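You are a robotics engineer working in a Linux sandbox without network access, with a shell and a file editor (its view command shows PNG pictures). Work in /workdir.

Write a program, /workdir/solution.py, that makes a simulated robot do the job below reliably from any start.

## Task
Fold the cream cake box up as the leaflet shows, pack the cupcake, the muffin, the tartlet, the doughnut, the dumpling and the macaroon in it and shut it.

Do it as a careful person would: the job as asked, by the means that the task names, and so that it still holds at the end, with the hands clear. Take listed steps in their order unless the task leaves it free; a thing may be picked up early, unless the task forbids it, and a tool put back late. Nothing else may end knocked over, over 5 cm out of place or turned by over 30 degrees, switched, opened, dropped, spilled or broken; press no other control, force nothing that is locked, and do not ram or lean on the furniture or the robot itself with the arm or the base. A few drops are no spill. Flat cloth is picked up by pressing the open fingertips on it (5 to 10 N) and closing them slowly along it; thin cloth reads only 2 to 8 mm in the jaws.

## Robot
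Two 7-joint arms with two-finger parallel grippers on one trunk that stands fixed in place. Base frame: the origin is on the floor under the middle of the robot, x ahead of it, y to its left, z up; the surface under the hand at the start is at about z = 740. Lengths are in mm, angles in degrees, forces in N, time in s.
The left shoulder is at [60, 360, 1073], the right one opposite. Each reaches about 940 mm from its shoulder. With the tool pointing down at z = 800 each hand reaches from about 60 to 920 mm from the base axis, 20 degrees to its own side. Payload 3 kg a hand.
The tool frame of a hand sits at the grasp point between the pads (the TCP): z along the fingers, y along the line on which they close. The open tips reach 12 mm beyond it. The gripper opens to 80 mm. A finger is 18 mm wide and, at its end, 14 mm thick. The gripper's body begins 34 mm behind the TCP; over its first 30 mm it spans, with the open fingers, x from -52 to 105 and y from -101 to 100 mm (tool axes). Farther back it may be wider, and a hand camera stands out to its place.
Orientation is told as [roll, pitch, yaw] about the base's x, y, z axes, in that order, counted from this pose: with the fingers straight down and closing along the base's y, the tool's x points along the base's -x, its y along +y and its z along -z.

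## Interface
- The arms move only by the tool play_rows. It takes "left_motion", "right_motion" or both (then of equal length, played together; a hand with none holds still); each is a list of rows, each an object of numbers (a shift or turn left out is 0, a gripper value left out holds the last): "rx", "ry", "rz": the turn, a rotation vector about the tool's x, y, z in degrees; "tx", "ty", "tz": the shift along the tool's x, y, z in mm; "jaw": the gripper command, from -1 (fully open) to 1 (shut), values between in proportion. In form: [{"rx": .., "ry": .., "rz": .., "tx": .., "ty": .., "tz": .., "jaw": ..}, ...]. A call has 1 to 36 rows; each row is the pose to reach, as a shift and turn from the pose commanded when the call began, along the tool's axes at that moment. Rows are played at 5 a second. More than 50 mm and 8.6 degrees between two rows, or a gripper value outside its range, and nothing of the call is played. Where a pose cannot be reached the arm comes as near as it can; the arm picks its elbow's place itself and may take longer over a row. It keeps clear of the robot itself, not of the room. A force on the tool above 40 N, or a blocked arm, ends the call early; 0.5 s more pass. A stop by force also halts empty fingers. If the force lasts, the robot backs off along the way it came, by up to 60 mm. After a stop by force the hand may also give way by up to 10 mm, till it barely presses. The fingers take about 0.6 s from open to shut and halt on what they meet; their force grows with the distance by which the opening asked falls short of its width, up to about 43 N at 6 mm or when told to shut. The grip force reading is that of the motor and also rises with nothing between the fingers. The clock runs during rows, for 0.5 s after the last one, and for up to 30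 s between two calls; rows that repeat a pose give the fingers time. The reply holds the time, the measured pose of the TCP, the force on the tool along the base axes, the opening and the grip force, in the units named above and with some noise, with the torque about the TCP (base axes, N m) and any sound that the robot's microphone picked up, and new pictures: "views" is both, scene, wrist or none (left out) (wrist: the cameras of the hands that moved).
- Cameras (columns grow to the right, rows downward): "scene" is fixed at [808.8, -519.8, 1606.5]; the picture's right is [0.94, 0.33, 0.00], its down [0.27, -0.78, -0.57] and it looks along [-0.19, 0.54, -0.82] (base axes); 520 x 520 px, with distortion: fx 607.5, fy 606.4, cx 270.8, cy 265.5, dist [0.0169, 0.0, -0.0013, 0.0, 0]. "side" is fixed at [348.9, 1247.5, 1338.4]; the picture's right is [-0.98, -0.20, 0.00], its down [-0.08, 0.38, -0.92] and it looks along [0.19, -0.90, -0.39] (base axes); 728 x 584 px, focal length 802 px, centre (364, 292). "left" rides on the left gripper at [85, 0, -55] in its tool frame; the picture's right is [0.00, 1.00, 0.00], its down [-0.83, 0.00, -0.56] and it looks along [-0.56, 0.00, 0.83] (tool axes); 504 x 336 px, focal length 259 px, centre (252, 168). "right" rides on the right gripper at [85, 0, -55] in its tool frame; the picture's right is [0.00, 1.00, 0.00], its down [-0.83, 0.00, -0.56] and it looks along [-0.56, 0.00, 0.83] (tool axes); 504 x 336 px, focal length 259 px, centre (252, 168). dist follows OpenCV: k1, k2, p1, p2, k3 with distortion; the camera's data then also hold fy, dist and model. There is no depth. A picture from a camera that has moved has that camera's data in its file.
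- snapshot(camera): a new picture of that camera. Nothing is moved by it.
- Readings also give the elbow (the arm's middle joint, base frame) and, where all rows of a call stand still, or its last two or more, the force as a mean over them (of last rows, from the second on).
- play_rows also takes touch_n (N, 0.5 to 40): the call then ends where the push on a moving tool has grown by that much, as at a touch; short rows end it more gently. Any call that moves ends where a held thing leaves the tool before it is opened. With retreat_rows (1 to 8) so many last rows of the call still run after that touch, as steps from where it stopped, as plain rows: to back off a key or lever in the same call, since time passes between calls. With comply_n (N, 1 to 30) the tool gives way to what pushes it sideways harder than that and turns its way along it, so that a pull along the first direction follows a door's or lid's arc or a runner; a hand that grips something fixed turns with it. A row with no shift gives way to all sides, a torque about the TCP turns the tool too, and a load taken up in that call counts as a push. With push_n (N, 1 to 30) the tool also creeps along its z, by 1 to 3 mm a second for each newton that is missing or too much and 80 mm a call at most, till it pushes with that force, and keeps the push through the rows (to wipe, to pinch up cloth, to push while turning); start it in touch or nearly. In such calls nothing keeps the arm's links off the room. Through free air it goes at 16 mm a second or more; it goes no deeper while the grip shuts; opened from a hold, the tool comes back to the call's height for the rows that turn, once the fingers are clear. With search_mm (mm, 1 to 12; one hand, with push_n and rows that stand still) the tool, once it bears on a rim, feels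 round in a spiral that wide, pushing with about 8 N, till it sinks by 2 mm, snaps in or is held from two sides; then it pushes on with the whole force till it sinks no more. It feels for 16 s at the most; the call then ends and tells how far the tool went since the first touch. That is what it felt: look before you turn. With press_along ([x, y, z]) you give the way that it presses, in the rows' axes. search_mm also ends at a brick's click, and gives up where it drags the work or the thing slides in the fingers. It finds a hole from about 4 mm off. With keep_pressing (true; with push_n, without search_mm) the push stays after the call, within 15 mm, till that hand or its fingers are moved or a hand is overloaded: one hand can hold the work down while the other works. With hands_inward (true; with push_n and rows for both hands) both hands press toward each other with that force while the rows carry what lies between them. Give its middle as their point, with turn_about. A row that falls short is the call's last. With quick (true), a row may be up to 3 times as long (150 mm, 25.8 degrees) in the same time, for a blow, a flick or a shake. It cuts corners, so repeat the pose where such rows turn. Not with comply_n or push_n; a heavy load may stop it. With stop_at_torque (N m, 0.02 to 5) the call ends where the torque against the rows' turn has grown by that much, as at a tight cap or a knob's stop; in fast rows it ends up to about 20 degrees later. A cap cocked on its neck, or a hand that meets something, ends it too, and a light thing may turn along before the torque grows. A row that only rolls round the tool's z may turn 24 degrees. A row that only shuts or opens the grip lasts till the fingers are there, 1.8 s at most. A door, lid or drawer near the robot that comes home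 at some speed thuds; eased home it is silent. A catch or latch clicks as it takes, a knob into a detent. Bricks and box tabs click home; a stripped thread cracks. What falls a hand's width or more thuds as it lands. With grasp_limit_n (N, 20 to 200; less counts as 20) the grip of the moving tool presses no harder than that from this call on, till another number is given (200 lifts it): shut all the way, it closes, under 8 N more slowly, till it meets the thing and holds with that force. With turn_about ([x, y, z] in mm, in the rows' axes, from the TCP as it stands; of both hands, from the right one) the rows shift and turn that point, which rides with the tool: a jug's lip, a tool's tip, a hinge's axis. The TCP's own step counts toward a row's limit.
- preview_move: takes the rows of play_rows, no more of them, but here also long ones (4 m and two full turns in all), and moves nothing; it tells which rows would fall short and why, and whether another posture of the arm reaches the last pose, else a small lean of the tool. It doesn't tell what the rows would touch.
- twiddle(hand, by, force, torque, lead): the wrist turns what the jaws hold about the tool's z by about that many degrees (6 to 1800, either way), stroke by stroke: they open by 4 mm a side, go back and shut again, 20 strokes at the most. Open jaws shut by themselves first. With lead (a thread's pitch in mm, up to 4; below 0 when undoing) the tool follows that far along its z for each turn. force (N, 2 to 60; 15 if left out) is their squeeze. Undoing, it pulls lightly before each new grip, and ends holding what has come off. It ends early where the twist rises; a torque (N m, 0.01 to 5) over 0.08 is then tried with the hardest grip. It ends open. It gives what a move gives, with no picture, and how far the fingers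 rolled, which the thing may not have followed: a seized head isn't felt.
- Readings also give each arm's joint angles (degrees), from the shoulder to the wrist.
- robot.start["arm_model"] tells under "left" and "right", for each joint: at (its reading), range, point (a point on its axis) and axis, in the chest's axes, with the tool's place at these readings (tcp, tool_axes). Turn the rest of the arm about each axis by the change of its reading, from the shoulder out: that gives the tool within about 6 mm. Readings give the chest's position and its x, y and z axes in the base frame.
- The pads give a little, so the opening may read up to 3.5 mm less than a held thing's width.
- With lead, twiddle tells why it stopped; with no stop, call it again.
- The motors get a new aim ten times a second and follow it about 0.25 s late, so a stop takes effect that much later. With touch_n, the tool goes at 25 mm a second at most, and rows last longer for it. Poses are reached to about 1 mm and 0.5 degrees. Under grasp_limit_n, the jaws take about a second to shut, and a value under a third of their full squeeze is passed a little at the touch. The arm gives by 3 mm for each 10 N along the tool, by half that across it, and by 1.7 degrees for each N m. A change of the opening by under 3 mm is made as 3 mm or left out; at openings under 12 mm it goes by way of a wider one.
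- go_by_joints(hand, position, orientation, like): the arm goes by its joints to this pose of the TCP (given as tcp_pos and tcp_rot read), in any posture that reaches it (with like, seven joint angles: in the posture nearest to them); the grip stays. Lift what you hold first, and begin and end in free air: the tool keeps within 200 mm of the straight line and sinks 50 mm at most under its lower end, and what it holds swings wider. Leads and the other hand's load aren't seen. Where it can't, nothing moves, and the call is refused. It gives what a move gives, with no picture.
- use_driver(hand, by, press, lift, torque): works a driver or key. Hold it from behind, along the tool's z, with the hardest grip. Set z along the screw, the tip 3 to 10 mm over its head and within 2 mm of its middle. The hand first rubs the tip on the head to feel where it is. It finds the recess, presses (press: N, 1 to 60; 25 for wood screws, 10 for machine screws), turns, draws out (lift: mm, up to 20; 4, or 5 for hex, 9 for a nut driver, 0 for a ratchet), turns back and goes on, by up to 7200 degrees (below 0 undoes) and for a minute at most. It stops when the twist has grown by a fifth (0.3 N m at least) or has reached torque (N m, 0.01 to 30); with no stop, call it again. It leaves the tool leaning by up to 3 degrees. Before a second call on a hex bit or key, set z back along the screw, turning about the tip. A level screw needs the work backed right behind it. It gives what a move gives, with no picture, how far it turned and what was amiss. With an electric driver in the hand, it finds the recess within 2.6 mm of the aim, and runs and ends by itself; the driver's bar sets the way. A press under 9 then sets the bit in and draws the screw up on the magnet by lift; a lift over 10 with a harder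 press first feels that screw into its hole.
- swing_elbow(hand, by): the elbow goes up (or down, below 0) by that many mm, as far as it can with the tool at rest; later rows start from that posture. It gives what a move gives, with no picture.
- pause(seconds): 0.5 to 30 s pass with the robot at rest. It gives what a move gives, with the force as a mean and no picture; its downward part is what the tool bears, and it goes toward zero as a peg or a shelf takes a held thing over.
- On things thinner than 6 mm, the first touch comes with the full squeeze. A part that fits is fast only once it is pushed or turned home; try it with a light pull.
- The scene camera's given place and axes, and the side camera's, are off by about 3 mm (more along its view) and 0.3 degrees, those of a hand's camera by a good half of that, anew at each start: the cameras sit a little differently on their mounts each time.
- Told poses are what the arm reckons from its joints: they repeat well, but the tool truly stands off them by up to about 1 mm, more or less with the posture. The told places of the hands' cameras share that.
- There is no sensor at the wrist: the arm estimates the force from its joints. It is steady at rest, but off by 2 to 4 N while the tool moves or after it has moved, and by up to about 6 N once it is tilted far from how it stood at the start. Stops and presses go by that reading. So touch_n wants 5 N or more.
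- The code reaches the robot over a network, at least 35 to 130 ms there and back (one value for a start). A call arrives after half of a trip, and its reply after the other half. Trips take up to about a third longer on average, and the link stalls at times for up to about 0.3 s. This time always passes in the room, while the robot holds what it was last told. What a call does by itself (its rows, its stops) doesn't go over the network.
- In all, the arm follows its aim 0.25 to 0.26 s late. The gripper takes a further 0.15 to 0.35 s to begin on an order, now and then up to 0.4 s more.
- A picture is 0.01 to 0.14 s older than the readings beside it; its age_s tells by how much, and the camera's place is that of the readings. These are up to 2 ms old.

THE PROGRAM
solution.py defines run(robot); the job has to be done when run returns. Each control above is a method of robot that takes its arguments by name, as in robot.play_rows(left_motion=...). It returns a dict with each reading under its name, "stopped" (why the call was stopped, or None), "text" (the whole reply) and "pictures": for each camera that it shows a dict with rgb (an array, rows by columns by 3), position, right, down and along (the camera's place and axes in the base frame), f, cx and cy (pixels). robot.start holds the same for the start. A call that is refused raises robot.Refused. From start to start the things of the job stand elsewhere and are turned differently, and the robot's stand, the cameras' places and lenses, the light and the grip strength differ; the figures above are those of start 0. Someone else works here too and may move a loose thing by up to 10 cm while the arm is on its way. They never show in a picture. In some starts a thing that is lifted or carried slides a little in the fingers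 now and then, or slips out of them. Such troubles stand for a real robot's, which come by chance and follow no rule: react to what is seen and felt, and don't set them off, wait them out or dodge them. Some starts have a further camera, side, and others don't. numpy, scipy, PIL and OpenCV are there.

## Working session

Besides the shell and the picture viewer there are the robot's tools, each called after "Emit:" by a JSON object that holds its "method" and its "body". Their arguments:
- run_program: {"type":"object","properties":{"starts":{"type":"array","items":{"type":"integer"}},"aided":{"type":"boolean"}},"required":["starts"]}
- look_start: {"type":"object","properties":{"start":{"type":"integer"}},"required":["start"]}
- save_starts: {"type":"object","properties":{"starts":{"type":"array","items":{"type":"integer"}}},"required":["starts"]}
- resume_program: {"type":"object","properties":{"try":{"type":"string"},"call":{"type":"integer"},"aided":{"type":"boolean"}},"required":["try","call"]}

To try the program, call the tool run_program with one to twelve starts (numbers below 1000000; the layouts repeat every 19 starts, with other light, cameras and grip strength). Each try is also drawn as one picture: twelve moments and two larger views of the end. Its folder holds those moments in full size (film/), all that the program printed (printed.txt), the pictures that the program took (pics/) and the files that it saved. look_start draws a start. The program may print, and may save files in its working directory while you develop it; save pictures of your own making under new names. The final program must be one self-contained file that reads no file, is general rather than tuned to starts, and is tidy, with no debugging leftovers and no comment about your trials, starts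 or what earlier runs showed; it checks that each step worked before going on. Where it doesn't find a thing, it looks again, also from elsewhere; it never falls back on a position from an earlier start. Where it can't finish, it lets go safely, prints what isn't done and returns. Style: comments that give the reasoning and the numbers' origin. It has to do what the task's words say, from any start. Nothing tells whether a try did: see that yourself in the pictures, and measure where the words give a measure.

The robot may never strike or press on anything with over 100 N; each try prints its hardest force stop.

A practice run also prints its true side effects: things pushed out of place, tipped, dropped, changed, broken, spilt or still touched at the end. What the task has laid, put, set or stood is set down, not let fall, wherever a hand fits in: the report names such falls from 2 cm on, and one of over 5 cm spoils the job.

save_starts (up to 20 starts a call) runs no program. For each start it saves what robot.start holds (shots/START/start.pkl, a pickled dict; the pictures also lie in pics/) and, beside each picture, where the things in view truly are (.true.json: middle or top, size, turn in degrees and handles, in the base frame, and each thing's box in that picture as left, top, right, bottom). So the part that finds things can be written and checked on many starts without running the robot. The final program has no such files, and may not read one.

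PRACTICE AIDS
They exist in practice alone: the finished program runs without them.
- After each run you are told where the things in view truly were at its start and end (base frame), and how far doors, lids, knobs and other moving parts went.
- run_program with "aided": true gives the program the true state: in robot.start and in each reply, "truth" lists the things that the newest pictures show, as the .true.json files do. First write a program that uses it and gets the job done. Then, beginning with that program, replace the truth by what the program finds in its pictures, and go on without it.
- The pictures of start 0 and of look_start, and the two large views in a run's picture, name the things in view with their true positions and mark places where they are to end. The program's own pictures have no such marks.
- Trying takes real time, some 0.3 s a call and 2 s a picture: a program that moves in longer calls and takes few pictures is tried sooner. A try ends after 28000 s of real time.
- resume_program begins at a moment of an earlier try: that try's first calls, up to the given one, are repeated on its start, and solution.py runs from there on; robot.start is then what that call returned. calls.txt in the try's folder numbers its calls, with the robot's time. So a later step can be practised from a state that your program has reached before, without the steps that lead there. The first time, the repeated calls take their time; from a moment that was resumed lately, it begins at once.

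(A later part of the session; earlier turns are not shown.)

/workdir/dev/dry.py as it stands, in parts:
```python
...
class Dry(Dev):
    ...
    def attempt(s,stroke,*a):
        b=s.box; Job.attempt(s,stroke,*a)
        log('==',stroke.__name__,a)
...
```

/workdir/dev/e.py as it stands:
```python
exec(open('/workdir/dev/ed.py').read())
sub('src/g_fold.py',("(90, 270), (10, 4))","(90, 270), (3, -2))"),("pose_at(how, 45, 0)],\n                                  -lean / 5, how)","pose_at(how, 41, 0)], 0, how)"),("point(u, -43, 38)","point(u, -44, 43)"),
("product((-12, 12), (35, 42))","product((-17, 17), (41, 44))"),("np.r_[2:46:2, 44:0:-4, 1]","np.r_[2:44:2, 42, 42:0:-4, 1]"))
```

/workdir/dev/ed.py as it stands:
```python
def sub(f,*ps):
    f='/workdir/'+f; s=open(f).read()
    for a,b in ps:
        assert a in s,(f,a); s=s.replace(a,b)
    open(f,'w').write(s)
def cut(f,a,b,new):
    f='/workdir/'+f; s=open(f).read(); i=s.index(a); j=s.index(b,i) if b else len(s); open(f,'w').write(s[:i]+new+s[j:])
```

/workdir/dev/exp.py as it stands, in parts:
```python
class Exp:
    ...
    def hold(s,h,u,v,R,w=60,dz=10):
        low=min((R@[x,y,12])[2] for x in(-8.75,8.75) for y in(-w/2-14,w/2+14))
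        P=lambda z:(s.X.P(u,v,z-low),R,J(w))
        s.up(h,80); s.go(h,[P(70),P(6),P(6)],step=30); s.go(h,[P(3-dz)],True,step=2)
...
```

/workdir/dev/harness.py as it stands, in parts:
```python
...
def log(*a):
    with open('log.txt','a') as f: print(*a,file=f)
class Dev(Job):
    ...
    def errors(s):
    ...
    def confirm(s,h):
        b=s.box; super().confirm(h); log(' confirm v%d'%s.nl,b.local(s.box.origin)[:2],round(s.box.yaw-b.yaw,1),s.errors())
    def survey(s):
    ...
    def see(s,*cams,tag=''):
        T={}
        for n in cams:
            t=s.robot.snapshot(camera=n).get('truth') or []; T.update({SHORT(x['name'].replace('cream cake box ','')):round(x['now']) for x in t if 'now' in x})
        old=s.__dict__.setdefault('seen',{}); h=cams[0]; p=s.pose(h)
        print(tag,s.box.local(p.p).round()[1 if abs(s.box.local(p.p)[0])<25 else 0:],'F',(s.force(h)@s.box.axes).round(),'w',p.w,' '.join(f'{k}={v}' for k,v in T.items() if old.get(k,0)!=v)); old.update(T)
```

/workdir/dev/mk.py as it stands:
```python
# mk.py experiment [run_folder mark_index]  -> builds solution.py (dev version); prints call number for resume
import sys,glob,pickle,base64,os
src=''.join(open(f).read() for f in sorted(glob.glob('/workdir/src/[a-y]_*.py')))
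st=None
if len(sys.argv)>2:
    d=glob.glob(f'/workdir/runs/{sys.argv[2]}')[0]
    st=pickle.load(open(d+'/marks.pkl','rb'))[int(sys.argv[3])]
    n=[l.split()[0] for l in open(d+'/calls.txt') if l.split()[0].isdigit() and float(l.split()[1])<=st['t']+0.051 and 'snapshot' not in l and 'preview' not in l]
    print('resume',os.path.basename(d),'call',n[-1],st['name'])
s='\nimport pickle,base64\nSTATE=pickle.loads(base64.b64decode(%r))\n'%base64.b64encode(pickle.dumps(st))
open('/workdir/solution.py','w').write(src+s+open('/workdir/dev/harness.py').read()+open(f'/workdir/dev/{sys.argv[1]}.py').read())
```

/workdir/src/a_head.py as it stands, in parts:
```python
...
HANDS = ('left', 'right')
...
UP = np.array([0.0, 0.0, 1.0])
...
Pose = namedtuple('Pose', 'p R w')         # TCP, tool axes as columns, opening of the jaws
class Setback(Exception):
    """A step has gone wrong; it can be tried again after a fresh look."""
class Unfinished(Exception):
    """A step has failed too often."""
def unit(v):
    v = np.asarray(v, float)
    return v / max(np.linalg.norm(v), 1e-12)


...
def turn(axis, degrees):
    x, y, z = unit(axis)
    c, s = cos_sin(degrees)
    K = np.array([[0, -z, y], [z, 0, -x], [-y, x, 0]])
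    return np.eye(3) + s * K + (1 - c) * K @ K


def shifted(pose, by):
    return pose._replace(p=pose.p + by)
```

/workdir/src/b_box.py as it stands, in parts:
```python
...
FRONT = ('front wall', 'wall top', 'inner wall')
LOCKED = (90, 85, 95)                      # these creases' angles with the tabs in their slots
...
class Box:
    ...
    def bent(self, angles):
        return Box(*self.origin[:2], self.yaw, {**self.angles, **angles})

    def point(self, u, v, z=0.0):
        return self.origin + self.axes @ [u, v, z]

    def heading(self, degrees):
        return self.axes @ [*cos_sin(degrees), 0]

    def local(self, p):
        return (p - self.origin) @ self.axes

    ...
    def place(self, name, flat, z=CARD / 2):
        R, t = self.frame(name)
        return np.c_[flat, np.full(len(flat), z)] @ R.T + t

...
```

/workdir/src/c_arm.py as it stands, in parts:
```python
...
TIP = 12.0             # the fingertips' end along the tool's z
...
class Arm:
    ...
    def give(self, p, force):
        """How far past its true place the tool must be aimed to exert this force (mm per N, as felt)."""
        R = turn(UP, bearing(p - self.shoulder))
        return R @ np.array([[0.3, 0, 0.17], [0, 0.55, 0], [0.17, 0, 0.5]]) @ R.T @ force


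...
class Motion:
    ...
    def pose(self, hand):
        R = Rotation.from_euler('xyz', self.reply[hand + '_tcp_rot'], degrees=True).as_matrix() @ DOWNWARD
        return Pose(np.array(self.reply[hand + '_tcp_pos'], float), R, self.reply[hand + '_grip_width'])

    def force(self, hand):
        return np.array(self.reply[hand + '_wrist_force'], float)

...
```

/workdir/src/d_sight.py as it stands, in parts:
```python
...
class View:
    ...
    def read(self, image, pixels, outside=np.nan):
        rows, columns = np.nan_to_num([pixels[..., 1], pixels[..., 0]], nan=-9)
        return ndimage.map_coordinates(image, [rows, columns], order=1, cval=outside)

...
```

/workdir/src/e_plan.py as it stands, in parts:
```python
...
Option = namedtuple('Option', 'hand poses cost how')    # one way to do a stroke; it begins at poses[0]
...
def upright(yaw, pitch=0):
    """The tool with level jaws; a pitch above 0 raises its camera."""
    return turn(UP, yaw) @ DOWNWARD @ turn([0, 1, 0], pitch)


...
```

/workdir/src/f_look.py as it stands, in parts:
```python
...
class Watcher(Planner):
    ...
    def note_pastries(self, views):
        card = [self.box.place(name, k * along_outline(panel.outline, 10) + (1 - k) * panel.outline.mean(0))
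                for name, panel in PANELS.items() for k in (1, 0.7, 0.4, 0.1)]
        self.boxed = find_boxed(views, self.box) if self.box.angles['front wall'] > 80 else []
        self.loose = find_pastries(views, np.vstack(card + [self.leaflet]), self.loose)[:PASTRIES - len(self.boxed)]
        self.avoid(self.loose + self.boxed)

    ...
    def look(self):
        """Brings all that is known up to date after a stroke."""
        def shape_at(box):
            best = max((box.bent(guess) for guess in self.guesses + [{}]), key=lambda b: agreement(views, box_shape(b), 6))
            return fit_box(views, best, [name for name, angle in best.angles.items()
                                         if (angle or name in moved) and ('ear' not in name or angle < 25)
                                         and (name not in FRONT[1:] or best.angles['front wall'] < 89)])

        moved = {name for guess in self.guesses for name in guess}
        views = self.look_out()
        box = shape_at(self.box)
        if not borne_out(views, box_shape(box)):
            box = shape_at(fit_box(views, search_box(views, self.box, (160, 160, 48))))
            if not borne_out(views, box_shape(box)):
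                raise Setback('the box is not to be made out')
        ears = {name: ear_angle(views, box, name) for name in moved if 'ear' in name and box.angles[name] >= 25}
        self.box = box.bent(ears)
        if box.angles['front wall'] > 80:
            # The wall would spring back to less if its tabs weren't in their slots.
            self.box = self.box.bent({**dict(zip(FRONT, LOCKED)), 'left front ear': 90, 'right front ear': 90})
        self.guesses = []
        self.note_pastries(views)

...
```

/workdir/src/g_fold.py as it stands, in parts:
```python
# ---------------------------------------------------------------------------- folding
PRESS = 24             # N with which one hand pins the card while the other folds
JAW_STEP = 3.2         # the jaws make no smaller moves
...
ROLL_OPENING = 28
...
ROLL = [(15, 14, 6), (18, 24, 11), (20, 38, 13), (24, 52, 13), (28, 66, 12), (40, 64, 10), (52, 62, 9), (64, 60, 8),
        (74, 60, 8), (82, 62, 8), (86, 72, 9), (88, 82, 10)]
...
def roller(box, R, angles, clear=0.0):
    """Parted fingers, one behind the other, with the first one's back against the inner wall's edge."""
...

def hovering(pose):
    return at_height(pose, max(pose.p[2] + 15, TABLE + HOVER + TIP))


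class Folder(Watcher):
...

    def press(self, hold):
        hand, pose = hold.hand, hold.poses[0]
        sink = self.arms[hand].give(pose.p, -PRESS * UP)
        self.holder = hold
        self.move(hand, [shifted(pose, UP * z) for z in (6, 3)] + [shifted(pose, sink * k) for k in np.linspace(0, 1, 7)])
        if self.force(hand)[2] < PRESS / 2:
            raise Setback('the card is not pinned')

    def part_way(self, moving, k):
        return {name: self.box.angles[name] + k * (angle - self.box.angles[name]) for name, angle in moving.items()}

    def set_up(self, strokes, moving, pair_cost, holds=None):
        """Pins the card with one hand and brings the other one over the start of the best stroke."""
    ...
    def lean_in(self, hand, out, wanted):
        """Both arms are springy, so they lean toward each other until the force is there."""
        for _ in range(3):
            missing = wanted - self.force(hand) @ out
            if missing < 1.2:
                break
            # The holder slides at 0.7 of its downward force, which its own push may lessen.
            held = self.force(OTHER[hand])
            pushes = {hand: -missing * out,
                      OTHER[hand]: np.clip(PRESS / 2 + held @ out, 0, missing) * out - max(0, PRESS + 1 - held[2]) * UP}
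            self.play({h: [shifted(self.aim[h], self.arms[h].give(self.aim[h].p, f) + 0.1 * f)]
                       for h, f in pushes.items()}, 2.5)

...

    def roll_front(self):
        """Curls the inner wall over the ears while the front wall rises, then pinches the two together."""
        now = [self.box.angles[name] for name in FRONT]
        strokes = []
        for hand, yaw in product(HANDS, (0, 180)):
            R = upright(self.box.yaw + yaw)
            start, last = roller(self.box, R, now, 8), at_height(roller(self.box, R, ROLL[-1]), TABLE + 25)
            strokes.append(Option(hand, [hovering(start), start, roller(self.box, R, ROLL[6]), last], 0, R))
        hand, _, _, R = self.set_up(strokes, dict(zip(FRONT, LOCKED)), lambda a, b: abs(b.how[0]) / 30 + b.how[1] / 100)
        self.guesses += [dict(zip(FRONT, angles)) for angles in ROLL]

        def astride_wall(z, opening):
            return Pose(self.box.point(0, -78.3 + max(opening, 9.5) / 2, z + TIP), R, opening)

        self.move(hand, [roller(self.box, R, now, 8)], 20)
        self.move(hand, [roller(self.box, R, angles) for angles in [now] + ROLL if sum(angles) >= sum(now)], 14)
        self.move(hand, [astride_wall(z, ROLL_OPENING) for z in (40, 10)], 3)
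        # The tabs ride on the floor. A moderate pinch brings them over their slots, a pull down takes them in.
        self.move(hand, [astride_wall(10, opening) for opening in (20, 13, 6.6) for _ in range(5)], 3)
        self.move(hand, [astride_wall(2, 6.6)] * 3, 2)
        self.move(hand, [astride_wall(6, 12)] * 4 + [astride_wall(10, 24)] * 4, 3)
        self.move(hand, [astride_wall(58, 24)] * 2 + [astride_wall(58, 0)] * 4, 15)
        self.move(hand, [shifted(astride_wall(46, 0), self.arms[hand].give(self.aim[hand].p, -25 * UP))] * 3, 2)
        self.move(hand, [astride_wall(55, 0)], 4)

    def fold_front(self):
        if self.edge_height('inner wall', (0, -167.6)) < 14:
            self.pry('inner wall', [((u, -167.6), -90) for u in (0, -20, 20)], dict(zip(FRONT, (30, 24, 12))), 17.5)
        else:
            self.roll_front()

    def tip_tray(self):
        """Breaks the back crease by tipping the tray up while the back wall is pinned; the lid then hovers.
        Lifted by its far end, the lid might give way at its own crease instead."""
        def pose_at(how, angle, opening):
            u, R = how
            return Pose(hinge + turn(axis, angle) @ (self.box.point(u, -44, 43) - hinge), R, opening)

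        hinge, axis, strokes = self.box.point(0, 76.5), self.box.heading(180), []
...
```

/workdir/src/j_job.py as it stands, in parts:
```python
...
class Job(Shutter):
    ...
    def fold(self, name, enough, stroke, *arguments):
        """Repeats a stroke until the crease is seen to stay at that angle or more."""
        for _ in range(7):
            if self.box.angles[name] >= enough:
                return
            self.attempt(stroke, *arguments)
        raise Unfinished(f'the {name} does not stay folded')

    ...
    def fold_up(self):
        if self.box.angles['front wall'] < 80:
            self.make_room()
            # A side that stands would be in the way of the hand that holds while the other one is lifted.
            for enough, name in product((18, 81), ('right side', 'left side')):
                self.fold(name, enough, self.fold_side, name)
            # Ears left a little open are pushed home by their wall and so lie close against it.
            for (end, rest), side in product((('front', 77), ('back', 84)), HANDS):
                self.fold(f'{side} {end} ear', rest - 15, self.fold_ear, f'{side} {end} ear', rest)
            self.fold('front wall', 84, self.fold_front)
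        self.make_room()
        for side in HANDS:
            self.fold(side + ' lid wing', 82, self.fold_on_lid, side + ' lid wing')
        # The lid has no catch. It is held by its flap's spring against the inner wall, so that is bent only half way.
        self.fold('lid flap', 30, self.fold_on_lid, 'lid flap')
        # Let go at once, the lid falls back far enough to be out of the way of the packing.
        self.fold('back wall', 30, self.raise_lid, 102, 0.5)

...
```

View /workdir/start0/pics/000_scene.png

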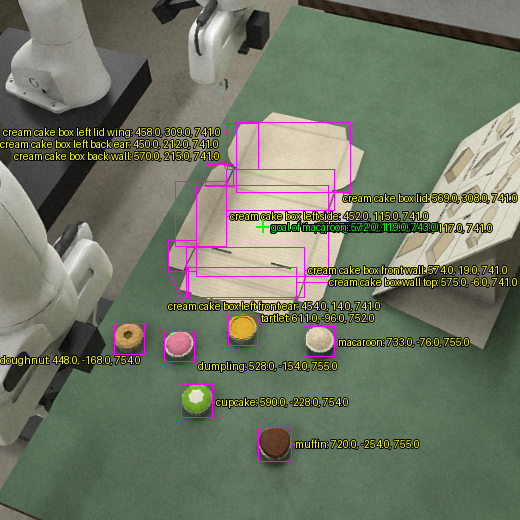

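```bash
cd /workdir
python3 - <<'E'
exec(open('/workdir/dev/ed.py').read())
cut('src/g_fold.py','    def roll_front(self):','    def fold_front(self):','''    def roll_front(self):
        """Curls the inner wall over the ears while the front wall rises, then pinches the two together."""
        def way(R):
            if now[0] > 35 and sum(now) > 115:
                return [stirrup(self.box, R, now[0], 8)] + [stirrup(self.box, R, a) for a in np.linspace(now[0], 90, 8)]
            return [roller(self.box, R, now, 8)] + [roller(self.box, R, x) for x in [now] + ROLL if sum(x) >= sum(now)]

        now = [self.box.angles[name] for name in FRONT]
        strokes = []
        for hand, yaw in product(HANDS, (0, 180)):
            R = upright(self.box.yaw + yaw)
            poses = way(R)
            strokes.append(Option(hand, [hovering(poses[0]), poses[0], poses[-6], astride_wall(self.box, R, 10, ROLL_OPENING)], 0, R))
        hand, _, _, R = self.set_up(strokes, dict(zip(FRONT, LOCKED)), lambda a, b: abs(b.how[0]) / 30 + b.how[1] / 100)
        self.guesses += [dict(zip(FRONT, angles)) for angles in ROLL]
        self.move(hand, way(R)[:1], 12)
        self.move(hand, way(R), 14)
        self.move(hand, [astride_wall(self.box, R, z, ROLL_OPENING) for z in (38, 3, 7)], 3, touch_n=25)
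        self.lock_front(hand, R)

    def lock_front(self, hand, R):
        def at(*where):
            return astride_wall(self.box, R, *where)

        # The tabs ride on the floor, so the inner wall has to rise by 3 mm between the pads. Rocking lets it.
        self.move(hand, [at(7, opening) for opening in (20, 13) for _ in range(4)])
        for _ in range(4):
            self.move(hand, [at(7, 6.6, pitch) for pitch in (0, 0, 4, 8, 4, 0, -4, -8, -4, 0, 0)])
            if self.pose(hand).w < 10.5:
                break
        # The tabs are now over their slots. A pull down takes them in, a press on the top seats them.
        self.move(hand, [at(-1, 6.6)] * 3, 2)
        self.move(hand, [at(4, 12)] * 4 + [at(8, 24)] * 4, 3)
        self.move(hand, [at(58, 24)] * 2 + [at(58, 0)] * 4, 15)
        self.move(hand, [shifted(at(46, 0), self.arms[hand].give(self.aim[hand].p, -25 * UP))] * 3, 2)
        self.move(hand, [at(55, 0)], 4)

''')
sub('src/g_fold.py',('''def hovering(pose):''','''def stirrup(box, R, angle, clear=0.0):
    """Parted fingers that lean back, so that the rear pad gets behind the front wall while the other
    finger stays above the ears. Once the inner wall has been bent, it no longer pulls that wall up."""
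    tool = turn(box.heading(0), np.interp(angle, (50, 90), (30, 18))) @ R
    ahead = np.sign(tool[:, 1] @ box.heading(90)) * tool[:, 1]
    corner = box.bent({'front wall': angle}).place('front wall', [(0, -119.6)], 0)[0]
    bite = np.interp(angle, (50, 90), (10, 7))
    lip = corner + bite * (tool[:, 2] if angle < 65 else -unit(corner - box.point(0, -78)))
    return Pose(lip - TIP * tool[:, 2] + (ROLL_OPENING / 2 - clear) * ahead, tool, ROLL_OPENING)


def astride_wall(box, R, z, opening, pitch=0):
    """Fingertips at that height, with the outer pad on the upright front wall; folded double, that is 9.5 mm thick."""
    tool = R @ turn([0, 1, 0], pitch)
    return Pose(box.point(0, -78.3 + max(opening, 9.5) / 2, z) - TIP * tool[:, 2], tool, opening)


def hovering(pose):'''))
sub('src/f_look.py',("self.box.angles['front wall'] > 80","self.box.angles['front wall'] > 85"),("if box.angles['front wall'] > 80:","if box.angles['front wall'] > 80:"))
E
cat > dev/y3.py <<'E'
class X(Dev):
    def lock_front(s,h,R):
        s.see(h,tag='down'); s.spy=h
        try: super().lock_front(h,R)
        finally: s.spy=None
    spy=None
    def move(s,h,way,*a,**k):
        super().move(h,way,*a,**k)
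        if s.spy: s.see(h,'scene',tag=' clicks %d'%s.clicks)
def run(robot):
    d=X(robot)
    d.attempt(d.fold_front)
E
python3 dev/mk.py y3 094_start4 6
```

```text
resume 094_start4 call 319 fold_front 
```

```bash
cd /workdir && python3 - <<'E'
exec(open('/workdir/dev/ed.py').read())
sub('src/g_fold.py',('''(50, 90), (30, 18))) @ R''','''(50, 90), (32, 18))) @ R'''),('''    bite = np.interp(angle, (50, 90), (10, 7))
    lip = corner + bite * (tool''','''    lip = corner + 7 * (tool'''),("(ROLL_OPENING / 2 - clear) * ahead, tool, ROLL_OPENING)","(18 - clear) * ahead, tool, 36)"))
sub('src/f_look.py',("self.box.angles['front wall'] > 85","self.box.angles['front wall'] > 80"))
sub('src/j_job.py',("self.fold('front wall', 84,","self.fold('front wall', 80,"))
E
python3 dev/mk.py y3 094_start4 6
```

```text
resume 094_start4 call 319 fold_front 
```

Emit:
{"method": "resume_program", "body": {"try": "094_start4", "call": 319, "aided": true}}

```text
start 4: the program ran to its end; ended at 558 s after 40 calls; force stops 0; side effects: none; picture: runs/095_start4/film.png
truly, at the start (base frame, mm): cream cake box middle [584.0, 150.0, 741.0], turned 0.0 degrees; cupcake middle [466.0, -120.0, 754.0], turned 124.0 degrees; cream cake box inside top [584.0, 152.0, 743.0], turned 0.0 degrees; muffin middle [565.0, -83.0, 755.0], turned 15.0 degrees; tartlet middle [477.0, -211.0, 752.0], turned -88.0 degrees; doughnut middle [648.0, -83.0, 754.0], turned 21.0 degrees; dumpling middle [593.0, -291.0, 755.0], turned -113.0 degrees; macaroon middle [612.0, -189.0, 755.0], turned -29.0 degrees; cream cake box left side middle [463.0, 151.0, 741.0], turned to 0.0 degrees (shut 90.0, open 0.0); cream cake box back wall middle [584.0, 249.0, 741.0], turned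 to -0.0 degrees (shut 90.0, open 0.0); cream cake box left back ear middle [464.0, 249.0, 741.0], turned to 0.0 degrees (shut 90.0, open 0.0); cream cake box front wall middle [583.0, 52.0, 741.0], turned to -0.0 degrees (shut 90.0, open 0.0); cream cake box left front ear middle [463.0, 51.0, 741.0], turned to -0.0 degrees (shut 90.0, open 0.0); cream cake box wall top middle [583.0, 27.0, 741.0], turned to -0.0 degrees (shut 90.0, open 0.0); cream cake box right side middle [704.0, 150.0, 741.0], turned to 0.0 degrees (shut 90.0, open 0.0); cream cake box inner wall middle [583.0, 3.0, 741.0], turned to 0.0 degrees (shut 90.0, open 0.0)
truly, at the end (base frame, mm): cream cake box middle [550.0, 164.0, 742.0], turned -3.0 degrees; cupcake middle [466.0, -120.0, 754.0], turned 124.0 degrees; cream cake box inside top [550.0, 165.0, 743.0], turned -3.0 degrees; muffin middle [565.0, -83.0, 755.0], turned 15.0 degrees; tartlet middle [477.0, -211.0, 752.0], turned -88.0 degrees; doughnut middle [648.0, -83.0, 754.0], turned 21.0 degrees; dumpling middle [593.0, -291.0, 755.0], turned -113.0 degrees; macaroon middle [612.0, -189.0, 755.0], turned -29.0 degrees; cream cake box wall top middle [546.0, 90.0, 785.0], turned to 85.9 degrees (shut 90.0, open 0.0); cream cake box lid middle [560.0, 355.0, 742.0], turned to 0.0 degrees (shut 90.0, open 0.0); cream cake box lid flap middle [564.0, 443.0, 742.0], turned to 0.0 degrees (shut 90.0, open 0.0); cream cake box front wall middle [546.0, 87.0, 763.0], turned to 89.3 degrees (shut 90.0, open 0.0); cream cake box inner wall middle [546.0, 94.0, 764.0], turned to 93.1 degrees (shut 90.0, open 0.0); cream cake box right front ear middle [618.0, 87.0, 763.0], turned to 89.5 degrees (shut 90.0, open 0.0); cream cake box left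 lid wing middle [449.0, 363.0, 742.0], turned to 0.2 degrees (shut 90.0, open 0.0); cream cake box left front ear middle [474.0, 94.0, 763.0], turned to 89.5 degrees (shut 90.0, open 0.0)
truly, parts that move: cream cake box left side turns from 90 (shut) to 0 (open) degrees: 0 at the start, 0 to 89.2 on the way, 89.2 at the end; cream cake box back wall turns from 90 (shut) to 0 (open) degrees: -0 at the start, -0.1 to 0.7 on the way, -0 at the end; cream cake box left back ear turns from 90 (shut) to 0 (open) degrees: 0 at the start, -12.7 to 140.7 on the way, 80.9 at the end; cream cake box front wall turns from 90 (shut) to 0 (open) degrees: -0 at the start, -0 to 90.6 on the way, 89.3 at the end; cream cake box left front ear turns from 90 (shut) to 0 (open) degrees: -0 at the start, -12.7 to 129.8 on the way, 89.5 at the end; cream cake box wall top turns from 90 (shut) to 0 (open) degrees: -0 at the start, -0 to 98.1 on the way, 85.9 at the end; cream cake box right side turns from 90 (shut) to 0 (open) degrees: 0 at the start, 0 to 88.9 on the way, 88.9 at the end; cream cake box inner wall turns from 90 (shut) to 0 (open) degrees: 0 at the start, -1.4 to 107.3 on the way, 93.1 at the end
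down [-64.  19.] F [3. 2. 1.] w 28.7 IW=54 FW=90 WT=98 RFE=90 LFE=90 LBE=81 RBE=80
 clicks 0 [-71.  20.] F [1. 5. 0.] w 14.5 FW=89 IW=100 BW=1 WT=72
 clicks 0 [-74.  19.] F [ 1.  1. -1.] w 9.2 FW=90 IW=107 BW=0 WT=73
 clicks 0 [-74.  17.] F [-2. -4. 13.] w 9.2 IW=100 WT=80
 clicks 0 [-67.  20.] F [ 2. -5. -0.] w 24.4 IW=99 FW=89
 clicks 0 [-74.  70.] F [ 1. -1.  1.] w 0.0 
 clicks 0 [-74.  58.] F [-1. -6. 27.] w 0.0 WT=86 IW=93 FW=91 RFE=91
 clicks 0 [-74.  67.] F [-1. -4. -3.] w 0.0 FW=89 RFE=90
0 fold_front  t558 v2: FW=90 WT=85 IW=95 LS=89 LFE=90 RS=89 RFE=90
```

```bash
cd /workdir && grep TXT runs/095_start4/log.txt; tail -42 runs/095_start4/calls.txt | cut -c1-150 | head -45; grep -n "click" runs/090_start0/log.txt runs/090_start0/calls.txt | head; python3 dev/mk.py y3 094_start4 7
```

```text
318 505.3 s play_rows
319 506.4 s pause
320 508.9 s preview_move
321 509.0 s preview_move
322 512.2 s play_rows
323 515.7 s play_rows
324 518.9 s play_rows
325 519.0 s snapshot
326 519.1 s snapshot
327 520.3 s play_rows
328 523.9 s play_rows
329 528.7 s play_rows
330 528.7 s snapshot
331 531.7 s play_rows
332 531.8 s snapshot
333 531.9 s snapshot
334 534.6 s play_rows
335 534.7 s snapshot
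336 534.8 s snapshot
337 536.5 s play_rows
338 536.6 s snapshot
339 536.6 s snapshot
340 539.4 s play_rows
341 539.5 s snapshot
342 539.5 s snapshot
343 541.9 s play_rows
344 542.0 s snapshot
345 542.0 s snapshot
346 545.6 s play_rows
347 545.7 s snapshot
348 545.7 s snapshot
349 547.5 s play_rows
350 547.6 s snapshot
351 547.6 s snapshot
352 549.4 s play_rows
353 549.5 s preview_move
354 552.9 s play_rows
355 557.1 s play_rows
356 558.1 s pause
357 558.2 s snapshot
358 558.2 s snapshot
359 558.3 s snapshot
runs/090_start0/log.txt:232:  TXT ['heard: click, click']
resume 094_start4 call 343 fold_front 
```

Emit:
{"method": "resume_program", "body": {"try": "094_start4", "call": 343, "aided": true}}

```text
start 4: the program ran to its end; ended at 606 s after 40 calls; force stops 0; side effects: none; picture: runs/096_start4/film.png
truly, at the start (base frame, mm): cream cake box middle [584.0, 150.0, 741.0], turned 0.0 degrees; cupcake middle [466.0, -120.0, 754.0], turned 124.0 degrees; cream cake box inside top [584.0, 152.0, 743.0], turned 0.0 degrees; muffin middle [565.0, -83.0, 755.0], turned 15.0 degrees; tartlet middle [477.0, -211.0, 752.0], turned -88.0 degrees; doughnut middle [648.0, -83.0, 754.0], turned 21.0 degrees; dumpling middle [593.0, -291.0, 755.0], turned -113.0 degrees; macaroon middle [612.0, -189.0, 755.0], turned -29.0 degrees; cream cake box left side middle [463.0, 151.0, 741.0], turned to 0.0 degrees (shut 90.0, open 0.0); cream cake box back wall middle [584.0, 249.0, 741.0], turned to -0.0 degrees (shut 90.0, open 0.0); cream cake box left back ear middle [464.0, 249.0, 741.0], turned to 0.0 degrees (shut 90.0, open 0.0); cream cake box front wall middle [583.0, 52.0, 741.0], turned to -0.0 degrees (shut 90.0, open 0.0); cream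 cake box left front ear middle [463.0, 51.0, 741.0], turned to -0.0 degrees (shut 90.0, open 0.0); cream cake box wall top middle [583.0, 27.0, 741.0], turned to -0.0 degrees (shut 90.0, open 0.0); cream cake box right side middle [704.0, 150.0, 741.0], turned to 0.0 degrees (shut 90.0, open 0.0); cream cake box inner wall middle [583.0, 3.0, 741.0], turned to 0.0 degrees (shut 90.0, open 0.0)
truly, at the end (base frame, mm): cream cake box middle [549.0, 163.0, 742.0], turned -3.0 degrees; cupcake middle [466.0, -120.0, 754.0], turned 124.0 degrees; cream cake box inside top [549.0, 165.0, 743.0], turned -3.0 degrees; muffin middle [565.0, -83.0, 755.0], turned 15.0 degrees; tartlet middle [477.0, -211.0, 752.0], turned -88.0 degrees; doughnut middle [648.0, -83.0, 754.0], turned 21.0 degrees; dumpling middle [593.0, -291.0, 755.0], turned -113.0 degrees; macaroon middle [612.0, -189.0, 755.0], turned -29.0 degrees; cream cake box wall top middle [545.0, 90.0, 785.0], turned to 86.3 degrees (shut 90.0, open 0.0); cream cake box lid middle [560.0, 354.0, 742.0], turned to 0.0 degrees (shut 90.0, open 0.0); cream cake box lid flap middle [565.0, 443.0, 742.0], turned to 0.0 degrees (shut 90.0, open 0.0); cream cake box front wall middle [545.0, 87.0, 763.0], turned to 89.3 degrees (shut 90.0, open 0.0); cream cake box inner wall middle [545.0, 94.0, 764.0], turned to 92.7 degrees (shut 90.0, open 0.0); cream cake box right front ear middle [617.0, 86.0, 763.0], turned to 89.5 degrees (shut 90.0, open 0.0); cream cake box left lid wing middle [449.0, 363.0, 742.0], turned to 0.2 degrees (shut 90.0, open 0.0); cream cake box left front ear middle [473.0, 94.0, 763.0], turned to 89.5 degrees (shut 90.0, open 0.0)
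truly, parts that move: cream cake box left side turns from 90 (shut) to 0 (open) degrees: 0 at the start, 0 to 89 on the way, 89 at the end; cream cake box back wall turns from 90 (shut) to 0 (open) degrees: -0 at the start, -0 to 0.8 on the way, -0 at the end; cream cake box left back ear turns from 90 (shut) to 0 (open) degrees: 0 at the start, 0 to 80.9 on the way, 80.8 at the end; cream cake box front wall turns from 90 (shut) to 0 (open) degrees: -0 at the start, -0 to 90.6 on the way, 89.3 at the end; cream cake box left front ear turns from 90 (shut) to 0 (open) degrees: -0 at the start, -0 to 101.4 on the way, 89.5 at the end; cream cake box wall top turns from 90 (shut) to 0 (open) degrees: -0 at the start, -0 to 98.6 on the way, 86.3 at the end; cream cake box right side turns from 90 (shut) to 0 (open) degrees: 0 at the start, 0 to 89 on the way, 89 at the end; cream cake box inner wall turns from 90 (shut) to 0 (open) degrees: 0 at the start, 0 to 105.7 on the way, 92.7 at the end
down [-65.  20.] F [ 2. -4.  0.] w 28.7 IW=68 FW=88 WT=85 RFE=89 LFE=89 LBE=81 RBE=80
 clicks 0 [-71.  20.] F [4. 1. 3.] w 16.2 IW=94 FW=89 BW=1 WT=75 RFE=90 LFE=90
 clicks 0 [-74.  19.] F [ 1. -2. -1.] w 9.2 FW=90 IW=106 BW=0
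 clicks 2 [-74.  17.] F [-5. -7. 13.] w 9.2 IW=101 WT=80
 clicks 2 [-67.  19.] F [ 1. -5. -1.] w 23.8 IW=99 FW=89
 clicks 2 [-74.  70.] F [-0. -1. -2.] w 0.0 
 clicks 2 [-74.  58.] F [-1. -3. 24.] w 0.0 WT=86 IW=93 FW=91
 clicks 2 [-74.  67.] F [-1. -1. -2.] w 0.0 FW=89
0 fold_front  t606 v2: FW=90 WT=85 IW=95 LS=89 LFE=90 RS=90 RFE=90
```

```bash
cd /workdir && python3 - <<'E'
exec(open('/workdir/dev/ed.py').read())
sub('dev/harness.py',("b=s.box; super().confirm(h); log(' confirm v%d'%s.nl,b.local(s.box.origin)[:2],round(s.box.yaw-b.yaw,1),s.errors())","b=s.box; v=super().confirm(h); log(' confirm v%d'%s.nl,b.local(s.box.origin)[:2],round(s.box.yaw-b.yaw,1),s.errors()); return v"))
E
cat > dev/y4.py <<'E'
class X(Dev):
    n=0
    def attempt(s,*a):
        s.n+=1
        if s.n>LIMIT: raise Unfinished('limit')
        super().attempt(*a)
LIMIT=8
def run(robot):
    d=X(robot)
    try: d.fold_up()
    except Unfinished as e: print(e)
E
python3 dev/mk.py y4 095_start4 0
```

```text
resume 095_start4 call 356 fold_front 
```

Emit:
{"method": "resume_program", "body": {"try": "095_start4", "call": 356, "aided": true}}

```text
start 4: the program ran to its end; ended at 752 s after 91 calls; force stops 7, the hardest at 44 N; side effects: none; picture: runs/097_start4/film.png
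truly, at the start (base frame, mm): cream cake box middle [584.0, 150.0, 741.0], turned 0.0 degrees; cupcake middle [466.0, -120.0, 754.0], turned 124.0 degrees; cream cake box inside top [584.0, 152.0, 743.0], turned 0.0 degrees; muffin middle [565.0, -83.0, 755.0], turned 15.0 degrees; tartlet middle [477.0, -211.0, 752.0], turned -88.0 degrees; doughnut middle [648.0, -83.0, 754.0], turned 21.0 degrees; dumpling middle [593.0, -291.0, 755.0], turned -113.0 degrees; macaroon middle [612.0, -189.0, 755.0], turned -29.0 degrees; cream cake box left side middle [463.0, 151.0, 741.0], turned to 0.0 degrees (shut 90.0, open 0.0); cream cake box back wall middle [584.0, 249.0, 741.0], turned to -0.0 degrees (shut 90.0, open 0.0); cream cake box left back ear middle [464.0, 249.0, 741.0], turned to 0.0 degrees (shut 90.0, open 0.0); cream cake box front wall middle [583.0, 52.0, 741.0], turned to -0.0 degrees (shut 90.0, open 0.0); cream cake box left front ear middle [463.0, 51.0, 741.0], turned to -0.0 degrees (shut 90.0, open 0.0); cream cake box wall top middle [583.0, 27.0, 741.0], turned to -0.0 degrees (shut 90.0, open 0.0); cream cake box right side middle [704.0, 150.0, 741.0], turned to 0.0 degrees (shut 90.0, open 0.0); cream cake box inner wall middle [583.0, 3.0, 741.0], turned to 0.0 degrees (shut 90.0, open 0.0)
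truly, at the end (base frame, mm): cream cake box middle [553.0, 165.0, 741.0], turned -3.0 degrees; cupcake middle [466.0, -120.0, 754.0], turned 124.0 degrees; cream cake box inside top [554.0, 166.0, 743.0], turned -3.0 degrees; muffin middle [565.0, -83.0, 755.0], turned 15.0 degrees; tartlet middle [477.0, -211.0, 752.0], turned -88.0 degrees; doughnut middle [648.0, -83.0, 754.0], turned 21.0 degrees; dumpling middle [593.0, -291.0, 755.0], turned -113.0 degrees; macaroon middle [612.0, -189.0, 755.0], turned -29.0 degrees; cream cake box wall top middle [549.0, 91.0, 785.0], turned to 85.9 degrees (shut 90.0, open 0.0); cream cake box lid middle [564.0, 356.0, 741.0], turned to -0.0 degrees (shut 90.0, open 0.0); cream cake box lid flap middle [569.0, 444.0, 741.0], turned to 0.0 degrees (shut 90.0, open 0.0); cream cake box front wall middle [549.0, 88.0, 763.0], turned to 89.3 degrees (shut 90.0, open 0.0); cream cake box inner wall middle [550.0, 95.0, 764.0], turned to 93.1 degrees (shut 90.0, open 0.0); cream cake box right front ear middle [622.0, 87.0, 763.0], turned to 89.5 degrees (shut 90.0, open 0.0); cream cake box left lid wing middle [454.0, 365.0, 742.0], turned to 0.2 degrees (shut 90.0, open 0.0); cream cake box left front ear middle [477.0, 95.0, 763.0], turned to 89.5 degrees (shut 90.0, open 0.0)
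truly, parts that move: cream cake box left side turns from 90 (shut) to 0 (open) degrees: 0 at the start, 0 to 89.2 on the way, 89.1 at the end; cream cake box back wall turns from 90 (shut) to 0 (open) degrees: -0 at the start, -0 to 0.7 on the way, 0 at the end; cream cake box left back ear turns from 90 (shut) to 0 (open) degrees: 0 at the start, 0 to 80.9 on the way, 80.8 at the end; cream cake box front wall turns from 90 (shut) to 0 (open) degrees: -0 at the start, -0 to 90.6 on the way, 89.3 at the end; cream cake box left front ear turns from 90 (shut) to 0 (open) degrees: -0 at the start, -0 to 101.8 on the way, 89.5 at the end; cream cake box wall top turns from 90 (shut) to 0 (open) degrees: -0 at the start, -0 to 98.1 on the way, 85.9 at the end; cream cake box right side turns from 90 (shut) to 0 (open) degrees: 0 at the start, 0 to 88.9 on the way, 88.9 at the end; cream cake box inner wall turns from 90 (shut) to 0 (open) degrees: 0 at the start, 0 to 107.3 on the way, 93.1 at the end
Setback: stopped in row 13 (left hand): the force on the tool passed its limit at 40 N (the readings are from after the stop); the commanded pose is now the measured one
0 fold_on_lid LLW t586 v1: 
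Setback: stopped in row 13 (left hand): the force on the tool passed its limit at 43 N (the readings are from after the stop); the commanded pose is now the measured one
1 fold_on_lid LLW t614 v2: 
Setback: stopped in row 13 (left hand): the force on the tool passed its limit at 42 N (the readings are from after the stop); the commanded pose is now the measured one
2 fold_on_lid LLW t642 v3: 
Setback: stopped in row 13 (left hand): the force on the tool passed its limit at 42 N (the readings are from after the stop); the commanded pose is now the measured one
3 fold_on_lid LLW t669 v4: 
Setback: stopped in row 13 (left hand): the force on the tool passed its limit at 43 N (the readings are from after the stop); the commanded pose is now the measured one
4 fold_on_lid LLW t697 v5: 
Setback: stopped in row 13 (left hand): the force on the tool passed its limit at 44 N (the readings are from after the stop); the commanded pose is now the measured one
5 fold_on_lid LLW t724 v6: 
Setback: stopped in row 13 (left hand): the force on the tool passed its limit at 44 N (the readings are from after the stop); the commanded pose is now the measured one
6 fold_on_lid LLW t752 v7: 
the left lid wing does not stay folded
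```

```bash
cd /workdir && head -14 runs/097_start4/log.txt | sed 's/  */ /g' | cut -c1-200; ls runs/097_start4/film | head -20
```

```text
== 0 fold_on_lid LLW
 l 566.4 [-17.2 92.3 28.9] e [-0.2 0.2 -0.6] F [-3.1 -1.8 1.8] w 0.0 21.4 | oF [ 0.4 -1.8 -1.6]
 r 569.6 [ 99.1 -44.7 73.3] e [ 0.1 -0.7 -0.7] F [ 0.8 -4.9 1.1] w 24.4 0.1 | oF [-4.2 -1.2 0.1]
 TXT ['stopped in row 13 (left hand): the force on the tool passed its limit at 40 N (the readings are from after the stop); the commanded pose is now the measured o
 l 572.9 [-17.1 92.1 18.3] e [ 3.9 -0.6 12.8] F [-1.3 -2.3 2.8] w 3.0 4.1 | oF [ 0.4 -3.5 0.8]
 l 574.1 [-16.6 92.2 24.6] e [ 0.5 0.1 -1.7] F [-2.9 -2.2 0. ] w 0.0 0.1 | oF [ 0.2 -3.4 0.8]
0 fold_on_lid LLW t586 v1: real 21
== 1 fold_on_lid LLW
 l 594.0 [-17.3 92.6 28.4] e [-0.3 0.5 -1.1] F [-2.8 -1.7 1.8] w 0.0 23.3 | oF [-1.2 -2.8 -0.4]
 TXT ['stopped in row 13 (left hand): the force on the tool passed its limit at 43 N (the readings are from after the stop); the commanded pose is now the measured o
 l 600.6 [-17.1 92.3 18.2] e [ 3.9 -0.4 12.7] F [-1.7 -2.4 4.2] w 0.0 0.1 | oF [-0.5 -0.9 -1.6]
 l 601.7 [-16.1 92.5 24.9] e [ 1. 0.3 -1.3] F [-3.6 -2.1 0. ] w 0.0 0.0 | oF [-0.3 -0.6 -1.8]
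1 fold_on_lid LLW t614 v2: real 41
== 2 fold_on_lid LLW
00_505s.png
01_535s.png
02_566s.png
03_586s.png
04_614s.png
05_642s.png
06_642s.png
07_669s.png
08_697s.png
09_724s.png
10_752s.png
11_752s.png
```

```bash
cd /workdir && python3 - <<'E'
exec(open('/workdir/dev/ed.py').read())
cut('src/g_fold.py','    def press(self, hold):','    def part_way(','''    def press(self, hold):
        """The arm's stiffness changes with its posture, so the second half of the press goes by the force felt."""
        hand, pose = hold.hand, hold.poses[0]
        sink = self.arms[hand].give(pose.p, -PRESS / 2 * UP)
        self.holder = hold
        self.move(hand, [shifted(pose, UP * z) for z in (6, 3)] + [shifted(pose, sink * k) for k in np.linspace(0, 1, 4)])
        if self.force(hand)[2] < PRESS / 4:
            raise Setback('the card is not pinned')
        self.move(hand, [shifted(pose, sink * min(2, PRESS / self.force(hand)[2]))], 2)

''')
sub('src/g_fold.py',("PRESS = 24 ","PRESS = 27 "),("np.clip(PRESS / 2 + held @ out, 0, missing) * out - max(0, PRESS + 1 - held[2]) * UP","np.clip(12 + held @ out, 0, missing) * out - max(0, PRESS - 1 - held[2]) * UP"))
sub('dev/y4.py',("LIMIT=8","LIMIT=2"))
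E
python3 dev/mk.py y4 095_start4 0
```

```text
resume 095_start4 call 356 fold_front 
```

Emit:
{"method": "resume_program", "body": {"try": "095_start4", "call": 356, "aided": true}}

```text
start 4: the program ran to its end; ended at 643 s after 44 calls; force stops 0; side effects: none; picture: runs/098_start4/film.png
truly, at the start (base frame, mm): cream cake box middle [584.0, 150.0, 741.0], turned 0.0 degrees; cupcake middle [466.0, -120.0, 754.0], turned 124.0 degrees; cream cake box inside top [584.0, 152.0, 743.0], turned 0.0 degrees; muffin middle [565.0, -83.0, 755.0], turned 15.0 degrees; tartlet middle [477.0, -211.0, 752.0], turned -88.0 degrees; doughnut middle [648.0, -83.0, 754.0], turned 21.0 degrees; dumpling middle [593.0, -291.0, 755.0], turned -113.0 degrees; macaroon middle [612.0, -189.0, 755.0], turned -29.0 degrees; cream cake box left side middle [463.0, 151.0, 741.0], turned to 0.0 degrees (shut 90.0, open 0.0); cream cake box back wall middle [584.0, 249.0, 741.0], turned to -0.0 degrees (shut 90.0, open 0.0); cream cake box left back ear middle [464.0, 249.0, 741.0], turned to 0.0 degrees (shut 90.0, open 0.0); cream cake box front wall middle [583.0, 52.0, 741.0], turned to -0.0 degrees (shut 90.0, open 0.0); cream cake box left front ear middle [463.0, 51.0, 741.0], turned to -0.0 degrees (shut 90.0, open 0.0); cream cake box wall top middle [583.0, 27.0, 741.0], turned to -0.0 degrees (shut 90.0, open 0.0); cream cake box right side middle [704.0, 150.0, 741.0], turned to 0.0 degrees (shut 90.0, open 0.0); cream cake box inner wall middle [583.0, 3.0, 741.0], turned to 0.0 degrees (shut 90.0, open 0.0)
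truly, at the end (base frame, mm): cream cake box middle [550.0, 164.0, 741.0], turned -3.0 degrees; cupcake middle [466.0, -120.0, 754.0], turned 124.0 degrees; cream cake box inside top [550.0, 166.0, 743.0], turned -3.0 degrees; muffin middle [565.0, -83.0, 755.0], turned 15.0 degrees; tartlet middle [477.0, -211.0, 752.0], turned -88.0 degrees; doughnut middle [648.0, -83.0, 754.0], turned 21.0 degrees; dumpling middle [593.0, -291.0, 755.0], turned -113.0 degrees; macaroon middle [612.0, -189.0, 755.0], turned -29.0 degrees; cream cake box wall top middle [546.0, 90.0, 785.0], turned to 82.8 degrees (shut 90.0, open 0.0); cream cake box lid flap middle [563.0, 443.0, 748.0], turned to 0.4 degrees (shut 90.0, open 0.0); cream cake box lid middle [559.0, 355.0, 746.0], turned to -1.9 degrees (shut 90.0, open 0.0); cream cake box left lid wing middle [453.0, 362.0, 757.0], turned to 41.3 degrees (shut 90.0, open 0.0); cream cake box front wall middle [546.0, 87.0, 763.0], turned to 89.4 degrees (shut 90.0, open 0.0); cream cake box inner wall middle [547.0, 94.0, 764.0], turned to 96.1 degrees (shut 90.0, open 0.0); cream cake box left front ear middle [474.0, 94.0, 764.0], turned to 89.8 degrees (shut 90.0, open 0.0); cream cake box right lid wing middle [670.0, 352.0, 746.0], turned to 0.0 degrees (shut 90.0, open 0.0)
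truly, parts that move: cream cake box left side turns from 90 (shut) to 0 (open) degrees: 0 at the start, 0 to 89.2 on the way, 89.2 at the end; cream cake box back wall turns from 90 (shut) to 0 (open) degrees: -0 at the start, -0 to 7.6 on the way, 3.3 at the end; cream cake box left back ear turns from 90 (shut) to 0 (open) degrees: 0 at the start, 0 to 80.9 on the way, 80.6 at the end; cream cake box front wall turns from 90 (shut) to 0 (open) degrees: -0 at the start, -0 to 89.4 on the way, 89.4 at the end; cream cake box left front ear turns from 90 (shut) to 0 (open) degrees: -0 at the start, -0 to 89.9 on the way, 89.8 at the end; cream cake box wall top turns from 90 (shut) to 0 (open) degrees: -0 at the start, -0 to 85.9 on the way, 82.8 at the end; cream cake box right side turns from 90 (shut) to 0 (open) degrees: 0 at the start, 0 to 90.3 on the way, 90.3 at the end; cream cake box inner wall turns from 90 (shut) to 0 (open) degrees: 0 at the start, 0 to 96.1 on the way, 96.1 at the end
0 fold_on_lid LLW t600 v2: BW=7
1 fold_on_lid LLW t642 v4: BW=2 LLW=41
limit
```

```bash
cd /workdir && cat runs/098_start4/log.txt | sed 's/  */ /g' | cut -c1-160
```

```text
== 0 fold_on_lid LLW
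 l 566.4 [-17.1 92.2 28.6] e [-0.1 0.1 -0.9] F [-3. -1.9 1.6] w 0.0 21.4 | oF [-0. -1.4 -1.4]
 l 572.8 [-16.7 92.4 17.8] e [2.6 0. 7. ] F [ 2.2 -4.7 24.3] w 0.0 21.2 | oF [ 0.7 -2.7 -1. ]
 l 573.5 [-16.7 92.5 17.8] e [2.8 0.1 7.8] F [ 1.8 -4.7 27.5] w 0.0 21.8 | oF [ 0.7 -2.8 -0.9]
 confirm v1 [ 0.1 -0.7] 0.0 
 PAIR ('right', 90, -2) [ 99. -43. 74.] hold ('left', 90, 44) (-17, 90) 0.2 s cpu
 r 576.7 [ 99.4 -44.8 43.1] e [ 0.4 -0.8 0.1] F [-2. -0.3 -0.7] w 2.3 29.7 | oF [ 1.7 -4.8 27.4]
 r 584.2 [ 99.5 -40.8 48.1] e [0.5 2.4 3. ] F [1.7 2.9 1.6] w 2.3 30.2 | oF [-0.1 -2.8 27.4]
 r 586.4 [ 99.4 -40.7 48.1] e [0.4 2.5 3. ] F [ 0.5 -1.2 -0.4] w 24.4 0.0 | oF [-0.2 -2.4 27.1]
 l 588.0 [-17.5 94.3 25. ] e [-0.1 0.2 -0.7] F [-3.4 -1.5 0.4] w 0.0 21.4 | oF [ 0.7 -1.3 -0.9]
0 fold_on_lid LLW t600 v2: BW=7 real 45
== 1 fold_on_lid LLW
 r 606.0 [80. 30.3 26.7] e [ 0. 0.3 -0.1] F [ 2.5 -2.7 1.5] w 0.0 22.6 | oF [-1.9 -0.8 0.1]
 r 612.0 [80.6 29.6 15.2] e [2.2 1.3 7.2] F [ 1.5 -0.8 14.5] w 0.0 22.3 | oF [-1.5 -0.9 -0.6]
 r 613.3 [80.6 29.4 15.1] e [ 3.5 2.5 12.9] F [-0.7 -0.9 24.1] w 0.0 21.9 | oF [-1.6 -1. -0.7]
 confirm v3 [2. 0.6] 0.5 POSE ERR [2.3 0.4 1. ] tilt 0
 PAIR ('left', -134, 0) [-106. 220. 74.] hold ('right', 180, 0) (80, 30) 0.9 s cpu
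 l 615.9 [-106.7 219.8 24.5] e [-0.6 -0.2 -0.7] F [-1.4 -0.8 -0.1] w 75.9 0.1 | oF [ 2.1 1.2 22.7]
 l 617.3 [-102. 215.8 25.1] e [-1.6 1.4 -0.1] F [-4.6 2.2 -0.5] w 76.6 1.4 | oF [ 2.2 0.9 23. ]
 l 618.5 [-100.6 214.7 25.3] e [-3.1 4.6 -0.9] F [-11.8 11.7 1.1] w 78.5 7.3 | oF [ 8.2 -7.1 25.8]
 r 618.5 [78.8 27.8 15.2] e [ 8.2 -1.7 14.8] F [ 8.2 -7.1 25.8] w 0.0 22.8 | oF [-11.8 11.7 1.1]
 l 620.1 [-99.7 214.4 20.4] e [-3.2 4.1 -0.2] F [-11.1 9.8 2.6] w 78.2 7.1 | oF [ 8.7 -7.2 25. ]
 l 622.0 [-98.1 214.5 18.1] e [-2.4 3. 1.5] F [-11.8 7.9 8.3] w 77.2 11.8 | oF [ 8.9 -7.7 25.2]
 l 625.4 [-85.3 213.2 30. ] e [-2. 3.2 1.8] F [-8.5 8.2 10.3] w 68.6 6.4 | oF [ 8.1 -7.6 25.5]
 r 630.7 [78.9 27.5 15.2] e [ 3.6 1.8 13. ] F [ 2.1 0.9 22.3] w 0.0 22.2 | oF [-0.6 -1.4 -0.2]
 l 630.7 [-97.2 224.6 27.4] e [-0.3 -0.1 0.2] F [-0.6 -1.4 -0.2] w 66.7 0.1 | oF [ 2.1 0.9 22.3]
 l 631.4 [-101.3 228.5 27.3] e [-0.7 0.1 0.1] F [-1.5 -1.2 -0.1] w 66.7 0.0 | oF [ 2. 0.9 22.4]
 r 633.2 [79. 27.3 23.4] e [ 0.1 -0.2 0.2] F [-0.1 -2.8 -0.2] w 0.0 22.7 | oF [-1.3 -0.9 -0.1]
1 fold_on_lid LLW t642 v4: BW=2 LLW=41 real 93
```

```bash
cd /workdir && sed -i 's/LIMIT=2/LIMIT=6/' dev/y4.py && python3 dev/mk.py y4 098_start4 1
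```

```text
resume 098_start4 call 397 fold_on_lid LLW
```

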